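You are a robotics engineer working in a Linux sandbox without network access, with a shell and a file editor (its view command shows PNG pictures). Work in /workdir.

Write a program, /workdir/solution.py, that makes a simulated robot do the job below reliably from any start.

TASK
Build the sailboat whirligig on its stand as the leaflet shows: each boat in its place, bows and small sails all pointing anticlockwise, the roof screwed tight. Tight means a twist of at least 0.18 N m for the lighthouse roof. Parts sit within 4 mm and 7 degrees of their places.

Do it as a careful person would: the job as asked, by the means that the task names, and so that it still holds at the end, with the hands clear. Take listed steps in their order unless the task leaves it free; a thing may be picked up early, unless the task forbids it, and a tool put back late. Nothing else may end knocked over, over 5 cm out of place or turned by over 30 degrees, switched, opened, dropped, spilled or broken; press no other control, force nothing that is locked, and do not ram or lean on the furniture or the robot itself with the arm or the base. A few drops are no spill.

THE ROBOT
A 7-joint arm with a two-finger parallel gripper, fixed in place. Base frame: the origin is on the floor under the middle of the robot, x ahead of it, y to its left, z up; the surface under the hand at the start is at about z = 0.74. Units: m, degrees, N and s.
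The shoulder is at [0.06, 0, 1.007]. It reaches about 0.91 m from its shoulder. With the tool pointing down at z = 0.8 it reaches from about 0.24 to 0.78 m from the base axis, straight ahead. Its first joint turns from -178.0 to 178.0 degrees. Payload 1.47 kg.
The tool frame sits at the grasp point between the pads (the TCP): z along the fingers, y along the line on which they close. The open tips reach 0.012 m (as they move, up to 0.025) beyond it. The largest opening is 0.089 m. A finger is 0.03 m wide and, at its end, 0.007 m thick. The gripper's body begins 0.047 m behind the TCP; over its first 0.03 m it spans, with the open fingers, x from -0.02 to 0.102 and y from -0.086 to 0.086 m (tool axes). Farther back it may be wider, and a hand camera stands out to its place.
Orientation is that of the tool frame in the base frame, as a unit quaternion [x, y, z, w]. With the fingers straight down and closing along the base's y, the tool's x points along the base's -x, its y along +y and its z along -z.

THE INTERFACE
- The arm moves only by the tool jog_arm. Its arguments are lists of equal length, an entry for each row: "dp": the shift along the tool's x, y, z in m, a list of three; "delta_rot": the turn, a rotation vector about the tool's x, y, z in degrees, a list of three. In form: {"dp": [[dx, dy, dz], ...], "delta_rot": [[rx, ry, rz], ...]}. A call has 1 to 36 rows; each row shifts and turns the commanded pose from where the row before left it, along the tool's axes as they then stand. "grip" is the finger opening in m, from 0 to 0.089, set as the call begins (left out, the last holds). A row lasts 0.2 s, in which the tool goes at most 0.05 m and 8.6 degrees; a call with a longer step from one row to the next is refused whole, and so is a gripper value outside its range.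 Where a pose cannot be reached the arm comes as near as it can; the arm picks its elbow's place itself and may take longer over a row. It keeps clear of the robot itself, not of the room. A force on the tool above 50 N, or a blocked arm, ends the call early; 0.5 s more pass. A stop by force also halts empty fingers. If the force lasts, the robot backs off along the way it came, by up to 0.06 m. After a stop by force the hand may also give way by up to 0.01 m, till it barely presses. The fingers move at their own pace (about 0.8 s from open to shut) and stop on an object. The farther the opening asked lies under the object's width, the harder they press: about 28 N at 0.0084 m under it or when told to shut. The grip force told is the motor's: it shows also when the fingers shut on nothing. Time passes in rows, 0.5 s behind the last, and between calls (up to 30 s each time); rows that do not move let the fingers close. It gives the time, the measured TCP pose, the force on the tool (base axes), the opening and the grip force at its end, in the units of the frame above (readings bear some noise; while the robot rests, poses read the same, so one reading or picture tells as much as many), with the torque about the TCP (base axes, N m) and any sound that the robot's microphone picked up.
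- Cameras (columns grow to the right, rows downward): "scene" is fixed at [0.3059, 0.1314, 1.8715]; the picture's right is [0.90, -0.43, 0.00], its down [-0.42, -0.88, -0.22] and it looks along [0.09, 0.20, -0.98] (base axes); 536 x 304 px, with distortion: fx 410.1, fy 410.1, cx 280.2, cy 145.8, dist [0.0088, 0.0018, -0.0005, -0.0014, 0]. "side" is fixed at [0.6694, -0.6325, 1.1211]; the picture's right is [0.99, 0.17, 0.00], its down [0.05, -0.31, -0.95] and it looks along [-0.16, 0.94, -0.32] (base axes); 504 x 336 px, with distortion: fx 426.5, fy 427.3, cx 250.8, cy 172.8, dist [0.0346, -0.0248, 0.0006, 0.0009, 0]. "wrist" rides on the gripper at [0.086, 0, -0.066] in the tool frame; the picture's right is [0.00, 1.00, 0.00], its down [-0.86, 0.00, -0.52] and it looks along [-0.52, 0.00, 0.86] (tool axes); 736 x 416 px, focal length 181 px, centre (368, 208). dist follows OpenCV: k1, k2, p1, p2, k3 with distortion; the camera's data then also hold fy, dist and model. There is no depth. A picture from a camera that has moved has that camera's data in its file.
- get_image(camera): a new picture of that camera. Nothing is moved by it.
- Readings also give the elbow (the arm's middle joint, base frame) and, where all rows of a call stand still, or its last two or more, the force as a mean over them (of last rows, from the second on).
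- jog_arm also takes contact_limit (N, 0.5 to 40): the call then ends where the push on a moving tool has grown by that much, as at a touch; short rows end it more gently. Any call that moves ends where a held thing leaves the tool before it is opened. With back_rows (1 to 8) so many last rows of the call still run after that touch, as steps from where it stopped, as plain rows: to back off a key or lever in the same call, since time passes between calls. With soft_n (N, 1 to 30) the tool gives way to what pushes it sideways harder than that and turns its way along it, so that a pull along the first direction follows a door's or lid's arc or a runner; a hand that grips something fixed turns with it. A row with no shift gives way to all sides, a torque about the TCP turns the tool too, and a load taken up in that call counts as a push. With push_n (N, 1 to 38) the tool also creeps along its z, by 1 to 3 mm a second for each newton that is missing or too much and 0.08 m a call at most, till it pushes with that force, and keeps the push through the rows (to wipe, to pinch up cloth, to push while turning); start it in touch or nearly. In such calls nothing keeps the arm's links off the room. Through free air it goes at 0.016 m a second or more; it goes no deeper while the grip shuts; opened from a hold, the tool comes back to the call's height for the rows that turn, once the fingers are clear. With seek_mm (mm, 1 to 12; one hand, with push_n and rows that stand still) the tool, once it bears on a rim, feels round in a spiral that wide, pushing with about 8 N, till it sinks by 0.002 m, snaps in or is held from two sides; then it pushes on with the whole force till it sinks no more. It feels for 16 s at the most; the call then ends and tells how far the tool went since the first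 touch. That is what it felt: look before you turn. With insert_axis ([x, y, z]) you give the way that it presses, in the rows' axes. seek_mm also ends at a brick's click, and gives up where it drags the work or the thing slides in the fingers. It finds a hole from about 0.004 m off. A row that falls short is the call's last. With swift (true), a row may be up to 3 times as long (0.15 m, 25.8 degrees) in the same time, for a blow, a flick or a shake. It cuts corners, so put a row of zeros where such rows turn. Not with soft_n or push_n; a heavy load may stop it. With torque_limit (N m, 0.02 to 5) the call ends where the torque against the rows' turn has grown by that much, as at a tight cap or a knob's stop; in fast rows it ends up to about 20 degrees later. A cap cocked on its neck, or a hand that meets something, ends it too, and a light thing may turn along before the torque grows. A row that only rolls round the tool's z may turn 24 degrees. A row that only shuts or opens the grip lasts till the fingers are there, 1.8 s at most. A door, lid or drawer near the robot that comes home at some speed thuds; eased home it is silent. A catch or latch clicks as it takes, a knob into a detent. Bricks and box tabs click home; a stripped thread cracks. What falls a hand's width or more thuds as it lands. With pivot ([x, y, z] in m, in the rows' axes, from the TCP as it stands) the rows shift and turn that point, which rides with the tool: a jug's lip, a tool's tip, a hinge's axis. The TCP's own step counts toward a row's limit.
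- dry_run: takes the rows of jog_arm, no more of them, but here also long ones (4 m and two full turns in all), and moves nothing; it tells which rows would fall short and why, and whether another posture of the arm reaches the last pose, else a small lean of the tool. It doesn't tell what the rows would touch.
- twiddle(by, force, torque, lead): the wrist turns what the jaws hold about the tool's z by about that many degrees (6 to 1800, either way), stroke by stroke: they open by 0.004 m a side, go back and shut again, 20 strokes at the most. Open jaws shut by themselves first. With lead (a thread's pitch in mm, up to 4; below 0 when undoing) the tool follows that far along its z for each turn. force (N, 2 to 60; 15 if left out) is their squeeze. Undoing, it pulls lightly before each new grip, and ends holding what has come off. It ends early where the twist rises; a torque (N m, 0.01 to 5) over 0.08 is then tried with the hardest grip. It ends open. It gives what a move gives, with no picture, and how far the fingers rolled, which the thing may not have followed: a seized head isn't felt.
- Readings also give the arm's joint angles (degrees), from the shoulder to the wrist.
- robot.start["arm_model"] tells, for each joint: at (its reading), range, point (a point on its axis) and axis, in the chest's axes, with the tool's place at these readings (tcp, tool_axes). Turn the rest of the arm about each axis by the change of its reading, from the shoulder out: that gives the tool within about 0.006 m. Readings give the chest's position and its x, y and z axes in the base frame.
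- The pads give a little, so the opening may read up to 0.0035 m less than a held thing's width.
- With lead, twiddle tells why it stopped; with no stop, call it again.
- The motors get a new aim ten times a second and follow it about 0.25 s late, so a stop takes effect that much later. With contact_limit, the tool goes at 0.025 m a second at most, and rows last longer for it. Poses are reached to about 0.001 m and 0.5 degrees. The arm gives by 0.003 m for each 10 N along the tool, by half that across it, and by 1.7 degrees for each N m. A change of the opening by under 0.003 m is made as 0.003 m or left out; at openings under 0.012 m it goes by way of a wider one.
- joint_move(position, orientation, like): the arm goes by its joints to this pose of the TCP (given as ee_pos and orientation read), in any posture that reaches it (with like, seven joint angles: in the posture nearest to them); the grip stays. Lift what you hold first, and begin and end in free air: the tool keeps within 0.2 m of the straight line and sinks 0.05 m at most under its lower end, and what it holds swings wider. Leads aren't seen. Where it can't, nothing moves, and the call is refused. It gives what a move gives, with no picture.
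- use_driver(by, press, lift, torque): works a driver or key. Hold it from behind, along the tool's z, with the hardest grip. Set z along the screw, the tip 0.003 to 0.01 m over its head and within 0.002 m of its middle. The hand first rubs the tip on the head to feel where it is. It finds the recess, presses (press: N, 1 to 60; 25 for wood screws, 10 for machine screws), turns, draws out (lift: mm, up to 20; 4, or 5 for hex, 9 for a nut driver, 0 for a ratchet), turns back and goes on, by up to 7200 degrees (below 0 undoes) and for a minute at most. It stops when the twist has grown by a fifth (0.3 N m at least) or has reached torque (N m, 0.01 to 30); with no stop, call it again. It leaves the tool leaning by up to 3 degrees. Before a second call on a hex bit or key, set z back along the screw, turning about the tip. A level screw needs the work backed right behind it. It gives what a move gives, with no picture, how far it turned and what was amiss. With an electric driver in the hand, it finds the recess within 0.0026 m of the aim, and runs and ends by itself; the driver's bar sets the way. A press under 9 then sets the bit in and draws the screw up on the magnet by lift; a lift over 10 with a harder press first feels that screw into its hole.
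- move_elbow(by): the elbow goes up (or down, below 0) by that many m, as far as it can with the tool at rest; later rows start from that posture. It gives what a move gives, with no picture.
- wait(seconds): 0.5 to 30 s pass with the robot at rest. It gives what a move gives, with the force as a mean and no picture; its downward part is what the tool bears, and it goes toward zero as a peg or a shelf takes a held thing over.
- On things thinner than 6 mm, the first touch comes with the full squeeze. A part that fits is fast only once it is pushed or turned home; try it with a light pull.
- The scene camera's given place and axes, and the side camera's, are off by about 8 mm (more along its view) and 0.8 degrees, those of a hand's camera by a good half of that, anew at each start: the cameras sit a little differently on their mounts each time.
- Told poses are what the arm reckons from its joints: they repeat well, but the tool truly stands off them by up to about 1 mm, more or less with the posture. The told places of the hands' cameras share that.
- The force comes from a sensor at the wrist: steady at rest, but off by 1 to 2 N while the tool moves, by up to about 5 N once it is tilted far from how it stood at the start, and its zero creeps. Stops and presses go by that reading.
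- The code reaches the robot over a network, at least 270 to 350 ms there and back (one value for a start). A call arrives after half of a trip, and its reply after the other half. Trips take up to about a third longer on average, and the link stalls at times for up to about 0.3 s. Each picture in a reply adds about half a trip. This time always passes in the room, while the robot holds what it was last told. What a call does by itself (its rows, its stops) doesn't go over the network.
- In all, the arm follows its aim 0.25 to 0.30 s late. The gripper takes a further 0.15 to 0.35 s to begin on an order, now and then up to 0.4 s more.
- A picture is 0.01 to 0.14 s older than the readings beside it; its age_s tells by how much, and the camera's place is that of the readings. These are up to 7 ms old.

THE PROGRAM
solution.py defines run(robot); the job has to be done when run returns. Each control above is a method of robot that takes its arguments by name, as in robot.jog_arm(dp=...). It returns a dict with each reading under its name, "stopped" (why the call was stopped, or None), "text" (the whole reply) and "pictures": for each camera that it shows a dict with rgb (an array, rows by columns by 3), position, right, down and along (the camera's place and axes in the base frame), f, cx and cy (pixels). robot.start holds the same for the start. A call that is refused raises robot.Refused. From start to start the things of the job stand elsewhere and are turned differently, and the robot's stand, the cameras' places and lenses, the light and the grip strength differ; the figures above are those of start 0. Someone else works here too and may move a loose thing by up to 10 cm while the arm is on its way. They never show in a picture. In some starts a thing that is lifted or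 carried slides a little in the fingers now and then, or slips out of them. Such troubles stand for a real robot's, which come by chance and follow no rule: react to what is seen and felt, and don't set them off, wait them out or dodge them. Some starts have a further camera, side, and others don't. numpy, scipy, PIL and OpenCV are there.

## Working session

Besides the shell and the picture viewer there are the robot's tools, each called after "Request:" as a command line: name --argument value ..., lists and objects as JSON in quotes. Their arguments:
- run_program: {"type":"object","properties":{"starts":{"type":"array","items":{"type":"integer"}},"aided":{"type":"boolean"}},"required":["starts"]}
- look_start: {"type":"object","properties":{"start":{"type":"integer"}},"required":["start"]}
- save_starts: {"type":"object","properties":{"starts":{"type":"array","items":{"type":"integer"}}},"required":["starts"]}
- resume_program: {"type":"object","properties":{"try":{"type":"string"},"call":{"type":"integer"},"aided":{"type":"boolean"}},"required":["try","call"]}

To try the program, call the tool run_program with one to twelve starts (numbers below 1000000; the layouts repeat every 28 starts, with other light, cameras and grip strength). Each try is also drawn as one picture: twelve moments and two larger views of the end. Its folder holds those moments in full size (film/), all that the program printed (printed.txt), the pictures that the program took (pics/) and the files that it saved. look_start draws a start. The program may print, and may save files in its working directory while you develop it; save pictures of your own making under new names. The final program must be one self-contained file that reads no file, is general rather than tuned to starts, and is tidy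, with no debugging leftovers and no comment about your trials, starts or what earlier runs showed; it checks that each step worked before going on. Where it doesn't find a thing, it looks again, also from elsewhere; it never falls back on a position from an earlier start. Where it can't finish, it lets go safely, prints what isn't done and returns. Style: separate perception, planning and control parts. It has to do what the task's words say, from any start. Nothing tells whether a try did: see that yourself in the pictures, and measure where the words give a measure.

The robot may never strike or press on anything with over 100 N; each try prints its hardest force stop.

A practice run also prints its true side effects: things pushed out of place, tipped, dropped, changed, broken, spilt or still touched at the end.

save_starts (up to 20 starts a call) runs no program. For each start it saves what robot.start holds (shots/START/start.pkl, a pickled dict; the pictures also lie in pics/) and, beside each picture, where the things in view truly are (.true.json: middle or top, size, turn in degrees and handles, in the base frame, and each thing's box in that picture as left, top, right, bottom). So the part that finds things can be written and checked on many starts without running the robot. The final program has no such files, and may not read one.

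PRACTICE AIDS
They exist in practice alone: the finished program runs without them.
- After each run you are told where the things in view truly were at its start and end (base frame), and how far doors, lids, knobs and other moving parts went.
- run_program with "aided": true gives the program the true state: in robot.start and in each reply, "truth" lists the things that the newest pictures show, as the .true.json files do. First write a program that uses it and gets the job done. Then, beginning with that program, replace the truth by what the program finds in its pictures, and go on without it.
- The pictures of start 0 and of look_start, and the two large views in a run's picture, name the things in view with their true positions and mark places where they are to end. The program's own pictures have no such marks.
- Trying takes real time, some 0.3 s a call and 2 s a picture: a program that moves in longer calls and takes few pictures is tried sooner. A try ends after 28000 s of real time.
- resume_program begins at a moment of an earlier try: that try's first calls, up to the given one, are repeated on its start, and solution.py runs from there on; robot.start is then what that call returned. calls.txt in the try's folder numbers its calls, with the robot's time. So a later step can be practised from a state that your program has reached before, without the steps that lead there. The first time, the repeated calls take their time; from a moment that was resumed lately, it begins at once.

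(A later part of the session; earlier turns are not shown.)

```bash
cd /workdir && cat src/30_find.py
```

```text
def colour_match(body, views, others=()):
    """How much more of its colour the views show within a body's outline than round it."""
    sums, others = np.zeros(4), [other for other in others if other is not body]
    for view in views:
        free, likeness = view.free_of(others), view.likeness(body.kind.colour)
        inside, near, wide = (view.silhouette(body.shape, body.pose_in(view), grow) & free for grow in (0, 2, 5))
        sums += likeness[inside].sum(), inside.sum(), likeness[wide & ~near].sum(), (wide & ~near).sum()
    return sums[0] / max(sums[1], 30) - 0.6 * sums[2] / max(sums[3], 30)


def evidence(body, views, others=()):
    """How well edges and colour bear a body out: about 0.7 where it is, 0.3 where it isn't."""
    return (support(body, views, others) + colour_match(body, views, others)) / 2


def nearest_views(views, body, count=3):
    """The views that show most of a body's edges from closest by."""
    def merit(view):
        return len(view.edges_of(body)[0]) / np.linalg.norm(view.pose[:3, 3] - body.middle) ** 2
    return sorted(views, key=merit, reverse=True)[:count]


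class Map:
    """A square of the table seen from above, pieced together from several views."""

    def __init__(self, views, others, centre, half_side, cell=3 * MM):
        steps = np.arange(-half_side, half_side, cell)
        self.places = np.stack(np.meshgrid(centre[0] + steps, centre[1] + steps), -1)
        self.cell, self.views = cell, []
        for view in views:
            weight = view.free_of(others) * view.steepness ** 5 / (view.pose[2, 3] - TABLE_Z) ** 2
            self.views.append((view, np.float32(weight[..., None])))

    def blend(self, height, layers_of):
        """Lays image layers onto the plane at a height; the last layer tells what was seen at all."""
        plane = shift(*self.places[0, 0], TABLE_Z + height) @ np.diag([self.cell, self.cell, 1, 1])
        total = 0.0
        for view, weight in self.views:
            lens = np.array([[view.focal, 0, view.centre[0]], [0, view.focal, view.centre[1]], [0, 0, 1]])
            homography = lens @ (inverse(view.pose) @ plane)[:3, [0, 1, 3]]
            total = total + cv2.warpPerspective(np.dstack([layers_of(view) * weight, weight]), homography,
                                                self.places.shape[:2], flags=cv2.WARP_INVERSE_MAP + cv2.INTER_LINEAR)
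        return total / (total[..., -1:] + 1e-3)

    def colours(self, height, *names):
        return self.blend(height, lambda view: np.dstack([view.likeness(name) for name in names]))

    def stamp(self, solids, pose, half_side):
        """Which cells of a square round the origin the solids cover, seen from above."""
        half = int(half_side / self.cell)
        covered = np.zeros((2 * half + 1,) * 2, np.uint8)
        for corners in solids:
            cells = half + apply(pose, corners)[:, :2] / self.cell
            cv2.fillConvexPoly(covered, cv2.convexHull((8 * cells).round().astype(np.int32)), 1, shift=3)
        return covered

    def matches(self, colour, height, template, yaws, count):
        """The best poses for a template, which gives for a yaw the cells within and round a thing."""
        own, table, _ = cv2.split(self.colours(height, colour, "table"))
        best, best_yaw = np.full(own.shape, -1.0), np.zeros(own.shape)
        for yaw in yaws:
            score = sum(cv2.filter2D(layer, -1, np.float32(cells / cells.sum()), borderType=cv2.BORDER_CONSTANT)
                        for layer, cells in zip((own, 0.7 * (table - own)), template(yaw)))
            best_yaw[score > best], best = yaw, np.maximum(score, best)
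        for _ in range(count):
            index = np.unravel_index(best.argmax(), best.shape)
            if best[index] > 0.75:
                yield best[index], upright(*self.places[index], TABLE_Z, best_yaw[index])
            best[np.linalg.norm(self.places - self.places[index], axis=2) < 0.02] = -1

    def likely_poses(self, kind, rest):
        """Where a thing may lie in one of its rest poses."""
        rest = shift(*-apply(rest, kind.shape.middle)[:2]) @ rest
        base = max(kind.shape.corners, key=lambda corners: np.ptp(apply(rest, corners)[:, :2], axis=0).prod())

        def template(yaw):
            inside = self.stamp(kind.shape.corners, turn("z", yaw) @ rest, kind.shape.extent + 0.02)
            away = cv2.distanceTransform(1 - inside, cv2.DIST_L2, 3) * self.cell
            return inside, (away > 3.5 * MM) & (away < 13 * MM)

        span = kind.symmetry if abs(rest[2, 2]) > 0.99 else 360
        yaws = np.arange(0, span, np.clip(0.6 / kind.shape.extent, 4, 15)) if span else [0.0]
        height = apply(rest, base)[:, 2].max() * (0.3 if kind.colour == "black" else 0.7)   # black tops shine
        for score, place in self.matches(kind.colour, height, template, yaws, 4):
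            for yaw in (0, 180) if span == 360 else (0,):
                yield score, place @ turn("z", yaw) @ rest

    def leaflet_poses(self):
        """Where the leaflet may stand: a strip of print with the table before and beside it."""
        def strip(yaw, x0, x1, y0, y1):
            return self.stamp([np.array(list(product((x0, x1), (y0, y1), [0]))) * MM], turn("z", yaw), 0.27)

        def template(yaw):
            sides = strip(yaw, -30, 30, 225, 255) + strip(yaw, -30, 30, -255, -225)
            return strip(yaw, -8, 60, -215, 215), strip(yaw, -32, -14, -215, 215) + 3 * sides

        return self.matches("print", 0.0, template, np.arange(-90, 120, 3), 5)


def table_grey(views):
    """The colour that the views show most often before the robot: that of the table."""
    layers = Map(views, [], (0.5, 0.05), 0.45, 6 * MM).blend(0, lambda view: view.image)
    colours = np.log(layers[layers[..., 3] > 0.9, :3] + 1)
    grey = np.median(colours, axis=0)
    for _ in range(10):
        weights = np.exp(-0.5 * (((colours - grey).mean(1) / 0.2) ** 2 + ((colours - grey).std(1) / 0.03) ** 2))
        grey = weights @ colours / weights.sum()
    return np.exp(grey).astype(np.float32)


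def best_fit(body, starts, views, others=(), play=ON_TABLE, reaches=(4, 3, 2, 1.5)):
    """Fits a body from several starting poses and leaves it at the best; gives its support."""
    best = -1.0, body.pose
    for start in starts:
        body.pose = start
        fit([body], views, others, play, reaches)
        best = max(best, (support(body, views, others), body.pose), key=lambda item: item[0])
    body.pose = best[1]
    return best[0]


def ring_round(pose, distance):
    return [shift(*(turn("z", angle) @ shift(distance))[:3, 3]) @ pose for angle in range(0, 360, 60)]


def search(kind, views, others, centre, half_side):
    """Looks for a thing on the table round a point; gives the best match, or None."""
    area = Map(views, others, centre, half_side, np.clip(kind.shape.extent / 30, 3 * MM, 6 * MM))
    best = 0.0, None
    for score, pose in area.leaflet_poses() if kind is LEAFLET else area.likely_poses(kind, np.eye(4)):
        body = Body(kind, pose)
        close = nearest_views(views, body)
        edges = best_fit(body, [pose], close, others, reaches=(6, 4, 3, 2, 1.5))
        if edges < 0.55 and kind.symmetry == 0:
            edges = best_fit(body, [body.pose] + ring_round(pose, 9 * MM), close, others)
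        merit = score + 2 * edges + colour_match(body, close, others)
        if merit > max(best[0], 2.3):
            best = merit, body
    return best[1]


class Scene:
    """What is known to be where."""

    WORKSPACE = (0.45, 0.05), 0.8
    SEARCH_ORDER = [STAND, TEAL_ARM, *HULLS, RACK, WHITE_ARM, LEAFLET, BRASS_DISC, GALLERY, WHITE_TOWER,
                    ROOF, LANTERN, BLACK_TOWER]

    def __init__(self):
        self.bodies = []
        self.held_as_seen = None
        self.table = np.zeros((0, 2), np.float32)
        self.clutter = np.zeros((0, 3))

    def the(self, kind):
        return next((body for body in self.bodies if body.kind is kind), None)

    def at(self, joint):
        return next((body for body in self.bodies if body.joint is joint), None)

    def riders(self, base):
        """All that a thing bears."""
        borne = [body for body in self.bodies if body.joint and body.joint.base is base.kind]
        return borne + [rider for body in borne for rider in self.riders(body)]

    def foundation(self, body):
        """The thing on the table that bears a body, or else the body itself."""
        return self.foundation(self.the(body.joint.base)) if body.joint else body

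    def spare_sails(self):
        return [body for body in self.bodies if body.kind is SAIL and body.joint not in SAIL_JOINTS]

    @property
    def held(self):
        return next((body for body in self.bodies if body.held), None)

    def without(self, *bodies):
        return [body for body in self.bodies if body not in bodies]

    def seat(self, joint):
        return self.the(joint.base).pose @ joint.offset

    def seats(self, joint):
        """All poses in which a part sits rightly at a joint; the rack takes a sail either way round."""
        seat = self.seat(joint)
        return [seat, seat @ turn("z", 180)] if joint.base is RACK else twins(joint.kind, seat)

    def missing(self):
        lacking = [kind for kind in self.SEARCH_ORDER if not self.the(kind)]
        return lacking + [SAIL] * (len(HULLS) - sum(body.kind is SAIL for body in self.bodies))

    def take_stock(self, views):
        """Looks for everything that isn't known yet."""
        for kind in self.missing():
            body = self.racked_sail(views) if kind is SAIL else search(kind, views, self.bodies, *self.WORKSPACE)
            if body:
                self.bodies.append(body)

    def racked_sail(self, views):
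        """A sail in a slot of the rack that isn't known to be taken, or None."""
        for joint in RACK_JOINTS if self.the(RACK) else ():
            if not self.at(joint):
                sails = [Body(SAIL, pose, joint=joint) for pose in self.seats(joint)]
                close = nearest_views(views, sails[0], 4)
                for sail in sails:
                    fit([sail], close, self.bodies, ON_SEAT)
                sail = max(sails, key=lambda sail: evidence(sail, close, self.bodies))
                if evidence(sail, close, self.bodies) > 0.42:
                    return sail
        return None

    def calibrate(self, close, wide):
        """Finds how the camera sits, from close views all round the stand; tells whether they agree."""
        camera, stand, places = close[0].camera, self.the(STAND), []
        for view in close:
            best_fit(stand, [stand.pose] + ring_round(stand.pose, 9 * MM), [view], self.bodies, reaches=(6, 4, 3, 2, 1.5))
            places.append(stand.pose[:3, 3])
        stand.pose = upright(*np.mean(places, axis=0))
        camera.error[3:] += np.mean([(stand.pose[:3, 3] - place) @ view.pose[:3, :3]
                                     for view, place in zip(close, places)], axis=0)
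        camera.correction = twist(camera.error)
        fit([stand], close, self.bodies, calibrate=True)
        self.bodies = self.without(*self.spare_sails())
        for body in self.without(stand):
            self.sight(body, nearest_views(close + wide, body, 4))
        self.take_stock(close + wide)
        near = [body for body in self.bodies if gap(body.pose, stand.pose) < 0.4 and body.kind is not LEAFLET]
        fit(near, close, self.bodies, reaches=(3, 2, 1.5, 1.5), calibrate=True)
        return min(support(stand, [view], self.bodies) for view in close) > 0.5

    def map_table(self, views):
        """Finds the table's outline, and what lies on it that is no part of the kit."""
        area = Map(views, self.bodies, *self.WORKSPACE, 5 * MM)
        grey, printed, seen = cv2.split(area.colours(0.0, "table", "print"))
        known = np.zeros(seen.shape, np.uint8)
        for body in self.bodies:
            cells = (apply(body.pose, np.vstack(body.shape.corners))[:, :2] - area.places[0, 0]) / area.cell
            cv2.fillConvexPoly(known, cv2.convexHull(cells.round().astype(np.int32)), 1)
        bare = cv2.morphologyEx(np.uint8((grey > 0.6) & (printed < 0.5)), cv2.MORPH_OPEN, np.ones((5, 5)))
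        labels = cv2.connectedComponents(bare)[1]
        top = labels == np.bincount(labels[labels > 0]).argmax()
        self.table = cv2.convexHull(area.places[top].astype(np.float32))[:, 0]
        odd = (grey < 0.5) & (seen > 0.9) & (cv2.dilate(known, np.ones((9, 9))) == 0)
        odd = cv2.morphologyEx(np.uint8(odd), cv2.MORPH_OPEN, np.ones((5, 5)))[::2, ::2] > 0
        self.clutter = np.array([(x, y, TABLE_Z + z) for x, y in area.places[::2, ::2][odd]
                                 if self.inland((x, y)) > 0.03 for z in (0.02, 0.05, 0.08)]).reshape(-1, 3)

    def inland(self, point):
        """How far a point lies within the table's edge."""
        return cv2.pointPolygonTest(self.table, (float(point[0]), float(point[1])), True)

    def sight(self, body, views):
        """Finds a thing again near where it was, with all that it bears; tells whether it did."""
        if body.joint:
            self.sight(self.foundation(body), views)
            pose = self.sight_closely(body, views)
            body.pose = body.pose if pose is None else pose
            return pose is not None
        if self.riders(body) or body.kind is STAND:
            return self.sight_together([body] + self.riders(body), views)
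        others = self.without(body)
        again = Body(body.kind, body.pose)
        fit([again], views, others, reaches=(6, 4, 3, 2, 1.5))
        found = [again, search(body.kind, views, others, body.middle, 0.13 + body.shape.extent)]
        merit, best = max(((evidence(match, views, others) + 0.03 * (match is again), match)
                           for match in found if match), key=lambda item: item[0])
        if merit > 0.45:
            body.pose = nearest_twin(best.kind, best.pose, body.pose)
        return merit > 0.45

    def sight_together(self, parts, views):
        """Finds things again that move as one with the first of them."""
        shape, before, others = Shape(), parts[0].pose, self.without(*parts)
        for part in parts:
            shape.join(part.shape, inverse(before) @ part.pose)
        whole = Body(Kind("group", shape, parts[0].kind.colour), before)
        turns = any(part.kind.symmetry for part in parts)
        starts = [before @ turn("z", yaw) for yaw in ((0, -4, 4, -8, 8, -12, 12) if turns else (0,))]
        seen = best_fit(whole, starts, views, others, (0, 0, 5 * turns, 8, 8, 0)) > 0.45
        if seen:
            for part in parts:
                part.pose = whole.pose @ inverse(before) @ part.pose
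        return seen

    def sight_closely(self, body, views):
        """Where exactly one part of a group is, or None. The group itself is left rigid."""
        probe = Body(body.kind, body.pose)
        starts = [body.pose @ turn("z", yaw) for yaw in (0, -2, 2)] + ring_round(body.pose, 2.5 * MM)
        play = ON_SEAT if body.kind.symmetry else (0, 0, 0) + ON_SEAT[3:]
        merit = best_fit(probe, starts[:None if body.kind.symmetry else 1], views, self.without(body), play, (3, 2, 1.5, 1.5))
        return probe.pose if merit > 0.45 else None

    def sight_seat(self, joint, views):
        """Where exactly a part is to sit, or None if what bears it isn't seen."""
        base = self.the(joint.base)
        self.sight(self.foundation(base), views)
        pose = self.sight_closely(base, views)
        return None if pose is None else pose @ joint.offset

    def sight_mounted(self, body, views):
        """How far above its seat a mounted part is seen to be, or None if it isn't seen there."""
        probe, others = Body(body.kind, body.pose), self.without(body)
        starts = [shift(z=rise * MM) @ body.pose for rise in (0, -5, 5, 10, 15)]
        best_fit(probe, starts, views, others, (1, 1, 2, 0.4, 0.4, 3))
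        return probe.pose[2, 3] - body.pose[2, 3] if evidence(probe, views, others) > 0.4 else None

    def seize(self, body, view, hold):
        """Notes that the jaws have shut on a part, which centres it and squares it between them."""
        pose = inverse(view.tool) @ body.pose
        pinched = apply(hold, (0, 0, 0))
        meant = turn("y", rotation_between(inverse(pose), hold)[1]) @ inverse(hold)
        body.pose = shift(*(apply(pose, pinched) - apply(meant, pinched)) * (1, 0, 1)) @ meant
        body.held, body.joint = True, None
        merit, self.held_as_seen = self.pose_in_hand([body.pose], view)
        return merit > 0.4

    def pose_in_hand(self, starts, view):
        """The support and the pose of the held part, if it is free to slide between the pads."""
        probe = Body(self.held.kind, starts[0], held=True)
        return best_fit(probe, starts, [view], self.without(self.held), IN_HAND, (3, 2, 1.5, 1.5)), probe.pose

    def sight_held(self, view):
        """Finds the held part's place between the pads closely; tells whether it is seen there.

        One view tells little about depth, so only the change since the jaws shut is trusted.
        """
        body, before = self.held, self.held_as_seen
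        merit, pose = self.pose_in_hand([before], view)
        if merit < 0.75 or has_moved(before, pose, 2 * MM, 2):
            starts = [shift(x * MM, 0, z * MM) @ about((0, 0, 0.015), turn("y", angle)) @ before
                      for x, z, angle in product((0, -4, 4), (0, 4, 8, 12), (0, -10, 10))]
            merit, pose = max((merit + 0.05, pose), self.pose_in_hand(starts, view), key=lambda item: item[0])
        if has_moved(before, pose, 2 * MM, 2):
            body.pose, self.held_as_seen = pose @ inverse(before) @ body.pose, pose
        fit([body], [view], self.bodies, (0, 0, 0, 3, 1, 0), reaches=(3, 2, 1.5))
        return merit > 0.4

    def forget_loose_parts(self):
        self.bodies = [body for body in self.bodies if body.joint or body.held or not body.kind.grips]


def twins(kind, pose, step=15):
    """The poses in which a thing looks the same."""
    return [pose @ turn("z", yaw) for yaw in range(0, 360, kind.symmetry or step)]


def nearest_twin(kind, pose, model):
    return min(twins(kind, pose, 1), key=lambda twin: -np.trace(twin[:3, :3].T @ model[:3, :3]))
```

```bash
cd /workdir && cat src/40_kin.py src/45_plan.py
```

```text
# ======================================================================================
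# Planning
# ======================================================================================

class Kinematics:
    """The arm's joints, from the model that the robot gives at the start."""

    LOW = np.array([-170, -40, -60, 26, -110, -90, -162])
    HIGH = np.array([170, 110, 60, 172, 110, 170, 162])
    EASE = np.array([1, 1, 0.15, 1, 1, 1, 1])

    def __init__(self, start):
        model = start["arm_model"]
        chest = make_pose(np.array(start["chest axes"]).T, start["chest position"])
        self.zero = np.array(model["at"])
        self.points = apply(chest, model["point"])
        self.axes = unit(np.array(model["axis"]) @ chest[:3, :3].T)
        tool_axes = Rotation.from_matrix(np.array(model["tool_axes"]).T).as_matrix()
        self.tool = chest @ make_pose(tool_axes, model["tcp"])

    def forward(self, angles):
        """The tool's pose, and a point and the direction of each joint's axis."""
        turns = Rotation.from_rotvec(self.axes * np.radians(angles - self.zero)[:, None]).as_matrix()
        moved, points, axes = np.eye(4), [], []
        for point, axis, rotation in zip(self.points, self.axes, turns):
            points.append(apply(moved, point))
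            axes.append(moved[:3, :3] @ axis)
            moved = moved @ make_pose(rotation, point - rotation @ point)
        return moved @ self.tool, np.array(points), np.array(axes)

    def solve(self, pose):
        """Joint angles with the elbow up that reach the pose well within the limits, or None."""
        direction = bearing(pose[:3, 3])
        angles = np.array([direction, 20, 0, 100, 0, 50, wrap(direction - untilted_heading(pose))])
        last = np.inf
        for count in range(40):
            tool, points, axes = self.forward(angles)
            miss = np.r_[pose[:3, 3] - tool[:3, 3],
                         0.25 * Rotation.from_matrix(pose[:3, :3] @ tool[:3, :3].T).as_rotvec()]
            size = np.linalg.norm(miss)
            if size < 0.5 * MM:
                return angles
            if count > 6 and size > 0.93 * last:
                break
            last = size
            rates = np.vstack([np.cross(axes, tool[:3, 3] - points).T, 0.25 * axes.T]) * self.EASE
            step = self.EASE * np.degrees(rates.T @ np.linalg.solve(rates @ rates.T + 1e-4 * np.eye(6), miss))
            angles = np.clip(angles + step * min(1, 25 / np.abs(step).max()), self.LOW, self.HIGH)
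        return None


def lean_of(tool):
    """The rotation vector (radians, base axes) that takes a plumb tool to this one's slant."""
    axis = np.cross(-UP, tool[:3, 2])
    return unit(axis) * np.arctan2(np.linalg.norm(axis), -tool[2, 2])


def untilted_heading(tool):
    return heading(twist(np.r_[-lean_of(tool), 0, 0, 0]) @ tool)


def wrist_turn(tool):
    return wrap(untilted_heading(tool) - bearing(tool[:3, 3]))


def arc(start, end):
    """Poses from start to end that swing round the shoulder and never wind the wrist up."""
    def numbers(tool):
        direction = bearing(tool[:3, 3])
        return np.r_[direction, radius(tool[:3, 3]), tool[2, 3], wrist_turn(tool), lean_of(turn("z", -direction) @ tool)]

    first, change = numbers(start), numbers(end) - numbers(start)
    length = np.linalg.norm([np.radians(change[0]) * 0.6, change[1], change[2]])
    count = int(max(length / 0.04, (abs(change[3]) + np.degrees(np.linalg.norm(change[4:]))) / 12)) + 1
    return [polar(*row[:3]) @ twist(np.r_[row[4:], 0, 0, 0]) @ turn("z", row[3]) @ FINGERS_DOWN
            for row in first + np.linspace(0, 1, count + 1)[1:, None] * change]


def box_distance(boxes, pose, points, far=0.04):
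    """The distance from boxes (given in the frame pose) to the nearest of the points, far at most."""
    local = apply(inverse(pose), points)
    local = local[((local > boxes[:, 0].min(0) - far) & (local < boxes[:, 1].max(0) + far)).all(1)]
    outside = np.maximum(np.maximum(boxes[:, None, 0] - local, local - boxes[:, None, 1]), 0)
    return np.sqrt(np.einsum("ijk,ijk->ij", outside, outside).min(initial=far ** 2))


def lowest_point(boxes, pose):
    return pose[2, 3] + (boxes * pose[2, :3]).min(1).sum(1).min()


def hand_on(frame, width, tilt):
    """The tool's pose for a grip, leaning by tilt; the tips' low corner then takes the grip's place."""
    half_finger, angle = 15 * MM, np.radians(tilt)
    ahead = 0.85 * half_finger * np.cos(angle) * np.clip(tilt / 30, -1, 1)
    return (frame @ shift(ahead, 0, half_finger * abs(np.sin(angle))) @ turn("y", -tilt)
            @ FINGERS_DOWN @ shift(z=-fingertip(width)))


@dataclass
class Grasp:
    """How a part is taken up: the tool's pose, the opening on the way in and the part's width."""
    cost: float
    tool: np.ndarray
    opening: float
    width: float


class Planner:
    """Chooses grasps, places and routes that the arm can reach and that touch nothing."""

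    HOVER = 0.06
    TILTS = (0, 10, -10, 20, -20, 28, -28, 35, -35, 42, 48)

    def __init__(self, kinematics, scene):
        self.kinematics, self.scene = kinematics, scene

    def obstacles(self, *ignored):
        standing = [body for body in self.scene.without(*ignored) if not body.held]
        return np.vstack([self.scene.clutter] + [apply(body.pose, body.shape.skin) for body in standing])

    def clearance(self, tool, opening, points, held=None):
        """The room round the hand, the forearm and what is held; -1 if the pose can't be had."""
        boxes = hand_boxes(opening)
        room = box_distance(boxes, tool, points)
        if held:
            room = min(room, held.shape.distance(tool @ held.pose, points))
        if room < MM or lowest_point(boxes, tool) < TABLE_Z + 0.5 * MM:
            return -1.0
        angles = self.kinematics.solve(tool)
        if angles is None:
            return -1.0
        joints = self.kinematics.forward(angles)[1]
        links = np.vstack([np.linspace(joints[3], joints[4], 12), np.linspace(joints[4], joints[6], 4)])
        high = points[points[:, 2] > links[:, 2].min() - 0.1]
        return min(room, np.linalg.norm(high[:, None] - links, axis=2).min(initial=1.0) - 0.055)

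    def access(self, tool, opening, points, rises):
        """What it costs to bring the hand straight down to a pose; infinite if it can't be done."""
        room = np.inf
        for rise in rises:
            room = min(room, self.clearance(shift(z=rise) @ tool, opening, points))
            if room < 1.5 * MM:
                return np.inf
        return max(0.0, 8 - room / MM) / 2 + abs(wrist_turn(tool)) / 150

    def cheapest(self, tools, cost_of):
        """The tool pose of least cost, trying those first that turn the wrist least."""
        best = np.inf, None
        for tool in sorted(tools, key=lambda tool: abs(wrist_turn(tool))):
            if abs(wrist_turn(tool)) / 150 >= best[0]:
                break
            best = min(best, (cost_of(tool), tool), key=lambda item: item[0])
        return best

    def holds(self, body, slant):
        """The ways to hold a part, cheapest first: cost, the tool in the part's frame, and width."""
        found = []
        for grip, tilt in product(body.kind.grips, self.TILTS):
            for yaw in (0, 180) if body.kind.symmetry == 360 else (0,):
                tool = hand_on(grip.frame @ turn("z", yaw), grip.width, tilt)
                if abs(tilt) <= slant and box_distance(hand_boxes(grip.width + 8 * MM), tool, body.shape.skin) > 2 * MM:
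                    found.append((grip.cost + abs(tilt) / 10 + 0.3 * (tilt < 0), tool, grip.width))
        return sorted(found, key=lambda item: item[0])

    def grasp(self, body, hold, width, points):
        """The best way in to a part with a given hold, with the jaws as wide as there is room for."""
        best = Grasp(np.inf, None, 0, width)
        for spare, penalty in ((18 * MM, 0), (10 * MM, 0.7), (5 * MM, 2)):
            opening = min(width + spare, 0.088)
            if penalty < best.cost:
                cost, tool = self.cheapest([twin @ hold for twin in twins(body.kind, body.pose)],
                                           lambda tool: self.access(tool, opening, points, (0, self.HOVER, 0.03)))
                best = min(best, Grasp(cost + penalty, tool, opening, width), key=lambda grasp: grasp.cost)
        return best

    def placing(self, poses, depth, hold, width, points):
        """The best of the tool poses that bring a held part down to one of the poses."""
        rises = max(depth - 0.04, 0), depth + 0.025
        return self.cheapest([pose @ hold for pose in poses],
                             lambda tool: self.access(tool, width + 10 * MM, points, rises))

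    def transfer(self, body, poses, depth, slant):
        """The best grasp with which a part can be taken and brought to one of the poses, or None."""
        points, best = self.obstacles(body), Grasp(np.inf, None, 0, 0)
        if any(body.shape.distance(shift(z=rise) @ body.pose, points) < MM for rise in (0.025, 0.045, self.HOVER)):
            return None
        for cost, hold, width in self.holds(body, slant):
            if cost >= best.cost:
                break
            cost += self.placing(poses, depth, hold, width, points)[0]
            if cost < best.cost:
                grasp = self.grasp(body, hold, width, points)
                grasp.cost += cost
                best = min(best, grasp, key=lambda grasp: grasp.cost)
        return best if best.tool is not None else None

    def fitting(self, body, joint):
        """The best grasp for fitting a part at a joint, or None."""
        return self.transfer(body, self.scene.seats(joint), joint.depth, body.kind.slant)

    def free_spots(self, body, near):
        """Sets of poses on bare table, within easy reach and clear of the whirligig; the nearest first."""
        points, stand = self.obstacles(body), self.scene.the(STAND)
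        spots = [polar(direction, distance, TABLE_Z)
                 for direction, distance in product(range(-70, 110, 5), np.arange(0.36, 0.65, 0.04))]
        for spot in sorted(spots, key=lambda spot: np.linalg.norm(spot[:2, 3] - near[:2])):
            poses = [pose for pose in (spot @ turn("z", yaw) for yaw in range(0, 360, 15))
                     if gap(spot, stand.pose) > 0.21 + body.shape.extent / 2
                     and min(map(self.scene.inland, apply(pose, body.shape.boxes.reshape(-1, 3)))) > 0.04
                     and body.shape.distance(pose, points) > 0.03]
            if len(poses) >= 4:
                yield poses

    def free_slots(self):
        """The joints of the rack that hold no sail, the nearest to the robot first."""
        free = [joint for joint in RACK_JOINTS if not self.scene.at(joint)]
        return sorted(free, key=lambda joint: radius(self.scene.seat(joint)[:3, 3]))

    def parking(self, body):
        """The best grasp for bringing a part to where it is easy to take up, or None."""
        if body.kind is SAIL:
            grasps = (self.fitting(body, joint) for joint in self.free_slots())
        else:
            grasps = (self.transfer(body, poses, 0.035, 90) for poses in islice(self.free_spots(body, body.middle), 12))
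        return next(filter(None, grasps), None)

    def cross_heading(self):
        """The heading for the teal arm that keeps the pegs in reach and the boats clear of other things."""
        stand = self.scene.the(STAND)
        others = [body for body in self.scene.without(stand) if body.kind not in (BRASS_DISC, TEAL_ARM)]
        skins = [apply(body.pose, body.shape.skin) for body in others]
        boat = np.vstack([np.linspace((0, 0, 0), (140, 0, 0), 15), np.linspace((122, -45, 0), (122, 67, 0), 12)]) * MM

        def cost(yaw):
            boats = [apply(upright(*stand.pose[:3, 3], yaw + quarter), boat) for quarter in range(0, 360, 90)]
            reach = np.array([radius(points[-5]) for points in boats])
            total = (np.maximum(np.maximum(reach - 0.67, 0.31 - reach), 0) ** 2).sum() / 0.03 ** 2
            for skin in skins:
                away = cdist(np.vstack(boats)[:, :2], skin[:, :2]).min()
                total += max(0, 1 - away / 0.06) * (10 if skin[:, 2].max() > TABLE_Z + 0.06 else 1)
            return total

        return min(bearing(stand.pose[:3, 3]) + np.arange(-45, 45, 5), key=cost)

    def in_the_way(self):
        """The kinds of part that lie where they couldn't be taken up once the cross is on."""
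        stand, blocked = self.scene.the(STAND), []
        poses = {body: body.pose for body in self.scene.bodies}
        for yaw in (-4, 4):
            stand.pose = poses[stand] @ turn("z", yaw)
            for joint in ROD_JOINTS + [ROOF_JOINT] + HULL_JOINTS:
                body = self.scene.the(joint.kind)
                if gap(body.pose, stand.pose) < 0.2 + body.shape.extent and joint not in ROD_JOINTS[:2]:
                    if joint.kind not in blocked and not self.fitting(body, joint):
                        blocked.append(joint.kind)
                body.pose = self.scene.seat(joint)
            for body, pose in poses.items():
                body.pose = pose
        return blocked

    def next_sail(self, joints):
        """The sail and joint to bring together next: the hardest pair of the easiest pairing."""
        sails, no_way = self.scene.spare_sails(), 100
        grasps = [[self.fitting(sail, joint) for joint in joints] for sail in sails]
        costs = np.array([[grasp.cost if grasp else no_way for grasp in row] for row in grasps])
        row, column = max(zip(*linear_sum_assignment(costs)), key=lambda pair: costs[pair] % no_way)
        return sails[row], joints[column]

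    def viewpoint(self, tool, opening, aside):
        """A pose near the given one from which the camera sees past the fingers."""
        points = self.obstacles()
        choices = [self.within_reach(shift(z=0.025) @ tool @ shift(-0.03, side)) for side in (aside, -aside)]
        return max(choices, key=lambda pose: self.clearance(pose, opening, points, self.scene.held))

    def clear_height(self, tool, opening, room):
        """How far above a pose the hand first has so much room round it."""
        boxes, points = hand_boxes(opening), self.obstacles()
        return next((rise for rise in np.arange(0, 0.2, MM)
                     if box_distance(boxes, shift(z=rise) @ tool, points) > room), 0.2)

    def within_reach(self, tool):
        """The pose itself, or the nearest one at that height and bearing that the arm reaches."""
        inward = unit(np.r_[SHOULDER[:2] - tool[:2, 3], 0]) * np.sign(radius(tool[:3, 3]) - 0.45)
        for step in np.arange(0, 0.3, 0.01):
            if self.kinematics.solve(shift(*step * inward) @ tool) is not None:
                return shift(*step * inward) @ tool
        return tool

    def climb(self, tool, height):
        """Poses that lead up to a height, as straight as the arm's reach allows."""
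        count = int(np.ceil(max(height - tool[2, 3], 0) / 0.03))
        return [self.within_reach(shift(z=rise) @ tool) for rise in np.linspace(0, height - tool[2, 3], count + 1)[1:]]

    def route(self, start, end, opening):
        """Poses that lead from start to end: up, round and down, no higher than is needed; or None."""
        points, held = self.obstacles(), self.scene.held

        def room(poses):
            return min((self.clearance(tool, opening, points, held) for tool in poses), default=1.0)

        best, wanted = (-np.inf, None), min(0.025, abs(room([start])) - MM, room([end]) - MM)
        for height in np.arange(max(start[2, 3], end[2, 3]), 1.2, 0.025):
            up, down = [start] + self.climb(start, height), self.climb(end, height)[::-1] + [end]
            over = [self.within_reach(tool) for tool in arc(up[-1], down[0])[:-1]]
            spare = min(room(over[1:-1]) - 0.025, room(up[1:] + over[:1] + over[-1:] + down) - wanted)
            best = max(best, (spare, up[1:] + up[-1:] + over + down[:1] + down), key=lambda item: item[0])
            if spare >= 0:
                break
        return best[1] if best[0] > -0.5 and wanted > 0 else None
```

```bash
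cd /workdir && cat src/50_arm.py src/60_job.py
```

```text
# ======================================================================================
# Control
# ======================================================================================

def spiral(spacing, rings):
    """Steps (x, y) that lead from the middle outward over the points of a hexagonal grid."""
    corners = [spacing * turn("z", angle)[:2, 0] for angle in range(0, 420, 60)]
    places = [np.zeros(2)] + [(ring - along) * corners[side] + along * corners[side + 1]
                              for ring in range(1, rings + 1) for side in range(6) for along in range(ring)]
    return np.diff(places, axis=0)


class Arm:
    """Moves the hand and reads its senses. Each move starts from the pose last read."""

    MAX_ROWS = 36

    def __init__(self, robot):
        self.robot, self.camera = robot, HandCamera()
        self._read(robot.start)

    def _read(self, reply):
        self.tool = make_pose(Rotation.from_quat(reply["orientation"]).as_matrix(), reply["ee_pos"])
        self.opening, self.angles = reply["gripper_width"], np.array(reply["joint angles"])
        return reply.get("stopped")

    def look(self):
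        view = View(self.robot.get_image(camera="wrist")["pictures"]["wrist"], self.camera, self.opening)
        self.tool = view.tool
        return view

    def _jog(self, poses, step=0.04, pause=1, **options):
        """Goes through the poses in straight lines; gives the reason if it is stopped on the way."""
        rows = []
        for start, end in zip([self.tool] + poses, poses):
            offset, rotation = end[:3, 3] - start[:3, 3], rotation_between(start, end)
            count = int(max(np.linalg.norm(offset) / step, np.linalg.norm(rotation) / 8)) + 1
            for done in np.arange(count) / count:
                axes = start[:3, :3] @ Rotation.from_rotvec(done * rotation, degrees=True).as_matrix()
                rows.append(np.r_[offset @ axes, rotation] / count)
        rows = np.array(rows + [np.zeros(6)] * pause)
        for chunk in np.array_split(rows, -(-len(rows) // self.MAX_ROWS)):
            stopped = self._read(self.robot.jog_arm(dp=chunk[:, :3].tolist(), delta_rot=chunk[:, 3:].tolist(), **options))
            if stopped:
                return stopped
        return None

    def move(self, poses, step=0.04):
        """Goes through the poses in free air."""
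        stopped = self._jog(poses, step)
        if stopped or has_moved(self.tool, poses[-1], 0.012, 4):
            raise Trouble(stopped or "the hand didn't get to where it was sent")

    def rise(self, height):
        self.move([shift(z=height) @ self.tool], step=0.02)

    def feel(self, pose, force=4, step=0.01):
        """Goes to a pose slowly; tells whether it touched something first."""
        stopped = self._jog([pose], step, contact_limit=force)
        if stopped and "as was asked" not in stopped:
            raise Trouble(stopped)
        return bool(stopped)

    def set_jaws(self, opening):
        self._jog([], pause=2, grip=opening)

    def set_posture(self, tool, angles):
        """Goes to a pose by the joints; tells whether the robot agreed to."""
        try:
            self._read(self.robot.joint_move(position=tool[:3, 3].tolist(), like=angles.tolist(),
                                             orientation=Rotation.from_matrix(tool[:3, :3]).as_quat().tolist()))
        except self.robot.Refused:
            return False
        return True

    def raise_elbow(self):
        """Brings the elbow back up if it has wandered to the side."""
        if abs(self.angles[2]) > 30 and self.angles[1] > 12:
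            self._read(self.robot.move_elbow(by=0.2))

    def work_down(self, height):
        """Lowers a held part to a height; where it catches, taps round until it goes on."""
        ledge, steps = np.inf, None
        while self.feel(shift(z=height - 1.5 * MM - self.tool[2, 3]) @ self.tool, 3, 2 * MM):
            if self.tool[2, 3] < height + 2 * MM:
                break
            if self.tool[2, 3] < ledge - 2.5 * MM:
                ledge, steps = self.tool[2, 3], iter(spiral(0.8 * MM, 2))
            step = next(steps, None)
            if step is None:
                break
            self.move([shift(z=2 * MM) @ self.tool, shift(*step, 2 * MM) @ self.tool])

    def screw(self, torque):
        """Turns what is between the jaws by one turn at most; tells whether it got tight."""
        stopped = self._read(self.robot.twiddle(by=360, force=25, torque=torque, lead=1.25))
        return "torque asked" in (stopped or "")


# ======================================================================================
# The job
# ======================================================================================

def survey_pose(direction, distance, height=1.08, tilt=25):
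    return polar(direction, distance, height) @ turn("y", -tilt) @ FINGERS_DOWN


SURVEY_ROUNDS = [
    [survey_pose(direction, 0.42) for direction in (-50, -15, 20, 55, 90)]
    + [survey_pose(direction, 0.68) for direction in (85, 59, 33, 7, -19, -45)],
    [survey_pose(direction, 0.55, 1.06, 10) for direction in range(-60, 110, 20)]
    + [survey_pose(direction, 0.74, 1.06, 35) for direction in range(98, -70, -26)],
]


class Builder:
    """Carries out the leaflet's steps, and checks each by eye or by feel."""

    TRIES = 4
    TIGHT = 0.3

    def __init__(self, robot):
        self.arm, self.scene = Arm(robot), Scene()
        self.kinematics = Kinematics(robot.start)
        self.planner = Planner(self.kinematics, self.scene)
        self.width = 0.0

    # ---- Getting about and looking

    def travel(self, goal):
        route = self.planner.route(self.arm.tool, goal, self.arm.opening)
        if not route:
            raise Trouble("there is no clear way for the hand")
        self.arm.move(route)
        self.arm.raise_elbow()

    def look_from(self, pose):
        self.travel(self.planner.within_reach(pose))
        return self.arm.look()

    def take_up_posture(self):
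        """Brings the arm from whatever posture it has to one with the elbow up."""
        self.arm.rise(1.12 - self.arm.tool[2, 3])
        for pose in SURVEY_ROUNDS[0]:
            pose = shift(z=0.04) @ pose
            if self.arm.set_posture(pose, self.kinematics.solve(pose)):
                return

    def survey(self):
        """Looks the table over until all parts are found; gives the views."""
        views = []
        for poses in SURVEY_ROUNDS:
            views += [self.look_from(pose) for pose in poses]
            self.arm.camera.grey = table_grey(views)
            self.scene.take_stock(views)
            if not self.scene.missing():
                break
        return views

    def calibrate(self, views):
        """Finds how the camera sits from four looks at the stand, and corrects what was seen so far."""
        stand = self.scene.the(STAND)
        if not stand:
            raise Trouble("the stand is nowhere to be seen")
        for yaws in ((-135, -45, 45, 135), (150, 60, -30, -120)):
            above = upright(*stand.pose[:2, 3], 0.97, bearing(stand.pose[:3, 3]))
            close = [self.look_from(above @ turn("z", yaw) @ shift(0.03) @ FINGERS_DOWN) for yaw in yaws]
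            if self.scene.calibrate(close, views):
                break
        self.scene.map_table(views)

    # ---- Handling a part

    def reach_for(self, body, grasp):
        """Brings the open jaws round a part; tells False, with the hand above, if it has been moved."""
        before, hold = body.pose, inverse(body.pose) @ grasp.tool
        self.arm.set_jaws(grasp.opening)
        if not self.scene.sight(body, [self.look_from(shift(z=Planner.HOVER) @ grasp.tool)]):
            raise Trouble(f"the {body.kind.name} isn't where it was")
        if has_moved(before, body.pose):
            return False
        before = body.pose
        self.arm.move([shift(z=Planner.HOVER) @ before @ hold])
        if self.arm.feel(before @ hold):
            raise Trouble(f"the hand touched something on its way to the {body.kind.name}")
        if self.scene.sight(body, [self.arm.look()]) and not has_moved(before, body.pose, 4 * MM):
            return True
        self.arm.rise(Planner.HOVER)
        return False

    def take(self, body, choose_grasp):
        """Picks a part up with the grasp that choose_grasp gives; tells False if it gives none."""
        for _ in range(self.TRIES):
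            grasp, before = choose_grasp(), body.pose
            if not grasp:
                return False
            if self.reach_for(body, grasp):
                break
        else:
            raise Trouble(f"the {body.kind.name} is seen at another place each time")
        self.width = grasp.width
        self.arm.set_jaws(max(grasp.width - 12 * MM, 0.0))
        if not (self.holding() and self.scene.seize(body, self.arm.look(), inverse(before) @ grasp.tool)):
            self.arm.set_jaws(grasp.opening)
            self.scene.bodies.remove(body)
            raise Trouble(f"the jaws didn't shut well on the {body.kind.name}")
        self.arm.rise(Planner.HOVER)
        return True

    def holding(self):
        return abs(self.arm.opening - self.width) < min(4 * MM, 0.6 * self.width)

    def let_go(self, pose, joint=None):
        """Opens the jaws, with the part coming to rest at a pose, and lifts the hand off it."""
        body = self.scene.held
        self.arm.set_jaws(self.width + 10 * MM)
        body.pose, body.held, body.joint = pose, False, joint
        self.arm.rise(self.planner.clear_height(self.arm.tool, self.arm.opening, 0.02))

    def set_down(self):
        """Puts the held part on the nearest free spot of the table."""
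        body, points = self.scene.held, self.planner.obstacles()
        spots = islice(self.planner.free_spots(body, self.arm.tool[:3, 3]), 40)
        tools = (self.planner.placing(poses, 0.035, inverse(body.pose), self.width, points)[1] for poses in spots)
        tool = next((tool for tool in tools if tool is not None), None)
        if tool is None:
            raise Trouble(f"there is no room to put the {body.kind.name} down")
        self.travel(shift(z=Planner.HOVER) @ tool)
        if not self.arm.feel(shift(z=8 * MM) @ tool):
            self.arm.feel(shift(z=-5 * MM) @ tool, 3, 2 * MM)
        self.let_go(tool @ body.pose)

    def put_away(self):
        """Puts the held part where it is easy to take up again."""
        if self.scene.held.kind is SAIL:
            self.insert(self.planner.free_slots()[0])
        else:
            self.set_down()

    def relocate(self, body):
        if not self.take(body, lambda: self.planner.parking(body)):
            raise Trouble(f"the {body.kind.name} can't be taken up where it lies")
        self.put_away()

    def fetch(self, body, joint):
        """Takes a part up so that it can be fitted, by way of a better place if need be."""
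        for _ in range(2):
            if self.take(body, lambda: self.planner.fitting(body, joint)):
                return
            self.relocate(body)
        raise Trouble(f"the {body.kind.name} can't be brought to its place")

    def line_up(self, joint):
        """Looks at the held part and its seat from close by; gives the pose that the part is to take."""
        body = self.scene.held
        for _ in range(self.TRIES):
            before, held = self.scene.seat(joint), body.pose
            tool = self.planner.placing(self.scene.seats(joint), joint.depth, inverse(held),
                                        self.width, self.planner.obstacles())[1]
            if tool is None:
                raise Trouble(f"the {body.kind.name} can't be fitted the way it is held")
            view = self.look_from(self.planner.viewpoint(shift(z=joint.depth) @ tool, self.arm.opening, 0.035))
            seat = self.scene.sight_seat(joint, [view])
            if seat is None:
                raise Trouble(f"the {joint.base.name} isn't where it was")
            if not self.scene.sight_held(view):
                raise Trouble(f"the {body.kind.name} isn't seen between the fingers")
            if not has_moved(before, self.scene.seat(joint)) and not has_moved(held, body.pose):
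                return seat @ inverse(before) @ tool @ held
        raise Trouble(f"the {joint.base.name} is seen at another place each time")

    def insert(self, joint):
        """Brings the held part down onto its seat, or as near as the hand can go, and lets go."""
        body, seat = self.scene.held, self.line_up(joint)
        seated = seat @ inverse(body.pose)
        mouth = shift(z=joint.depth) @ seated
        self.arm.move([shift(z=0.02) @ mouth, shift(z=0.02) @ mouth, shift(z=6 * MM) @ mouth], step=0.02)
        self.arm.work_down(seated[2, 3] + self.planner.clear_height(seated, self.width + 10 * MM, MM))
        if self.arm.tool[2, 3] > mouth[2, 3] - 3.5 * MM:
            raise Trouble(f"the {body.kind.name} didn't go onto the {joint.base.name}")
        self.let_go(self.scene.seat(joint) if joint.base is STAND else seat, joint)

    def height_on_seat(self, body):
        """Looks at a part that has just been fitted; gives how far it stands above its seat."""
        for aside in (0.06, 0.03):
            view = self.look_from(self.planner.viewpoint(self.arm.tool, self.arm.opening, aside))
            self.scene.sight(self.scene.foundation(body), [view])
            height = self.scene.sight_mounted(body, [view])
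            if height is not None:
                return height
        self.scene.bodies.remove(body)
        raise Trouble(f"the {body.kind.name} isn't seen on its seat")

    # ---- Getting over trouble

    def recover(self):
        """Empties the hand, backs off and looks the table over anew."""
        if self.scene.held and not self.holding():
            self.scene.bodies.remove(self.scene.held)
        self.arm.move(self.planner.climb(self.arm.tool, self.arm.tool[2, 3] + Planner.HOVER), step=0.02)
        if self.scene.held:
            self.put_away()
        self.travel(survey_pose(bearing(self.arm.tool[:3, 3]), 0.42, 1.12))
        self.take_up_posture()
        self.arm.set_jaws(0.088)
        self.scene.forget_loose_parts()
        self.survey()

    def attempt(self, step, *arguments):
        """Carries a step out, and tries anew after trouble."""
        for count in range(self.TRIES):
            try:
                if count:
                    self.recover()
                return step(*arguments)
            except Trouble as trouble:
                print(f"Trouble: {trouble}.")
        raise Trouble("the same step failed several times")

    # ---- The steps

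    def part(self, kind):
        if not self.scene.the(kind):
            raise Trouble(f"the {kind.name} is nowhere to be seen")
        return self.scene.the(kind)

    def make_room(self):
        """Settles how the cross is to stand, and moves parts away that it would cover."""
        if self.scene.missing():
            raise Trouble(f"the {self.scene.missing()[0].name} is nowhere to be seen")
        stand = self.scene.the(STAND)
        stand.pose = upright(*stand.pose[:3, 3], self.planner.cross_heading())
        for kind in self.planner.in_the_way():
            self.relocate(self.part(kind))

    def mount(self, joint, body=None):
        body = self.scene.at(joint) or body or self.part(joint.kind)
        if body.joint is not joint:
            self.fetch(body, joint)
            self.insert(joint)
        if self.height_on_seat(body) > 3.5 * MM:
            raise Trouble(f"the {body.kind.name} hasn't gone all the way down")

    def screw_roof(self):
        roof = self.scene.the(ROOF)
        above = upright(*roof.pose[:3, 3], bearing(roof.pose[:3, 3]))
        grip = hand_on(above @ ROOF.grips[0].frame, ROOF.grips[0].width, 0)
        self.arm.set_jaws(ROOF.grips[0].width + 12 * MM)
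        self.travel(shift(z=0.04) @ grip)
        self.arm.feel(grip)
        for _ in range(8):
            tight = self.arm.screw(self.TIGHT)
            self.arm.move([shift(z=max(self.arm.tool[2, 3] - grip[2, 3], -4 * MM)) @ grip])
            if tight:
                break
        self.arm.rise(0.05)
        if not tight or self.height_on_seat(roof) > -2.5 * MM:
            raise Trouble("the roof isn't screwed down")
        roof.pose = shift(z=-5 * MM) @ roof.pose

    def mount_sail(self):
        joints = [joint for joint in SAIL_JOINTS if not self.scene.at(joint)]
        if not self.scene.spare_sails():
            raise Trouble("a sail is nowhere to be seen")
        sail, joint = self.planner.next_sail(joints)
        self.mount(joint, sail)

    def build(self):
        self.take_up_posture()
        self.calibrate(self.survey())
        self.attempt(self.make_room)
        for joint in ROD_JOINTS + [ROOF_JOINT]:
            self.attempt(self.mount, joint)
        self.attempt(self.screw_roof)
        for joint in HULL_JOINTS:
            self.attempt(self.mount, joint)
        for _ in SAIL_JOINTS:
            self.attempt(self.mount_sail)
        self.travel(survey_pose(bearing(self.arm.tool[:3, 3]), 0.42, 1.12))


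def run(robot):
    Builder(robot).build()
```

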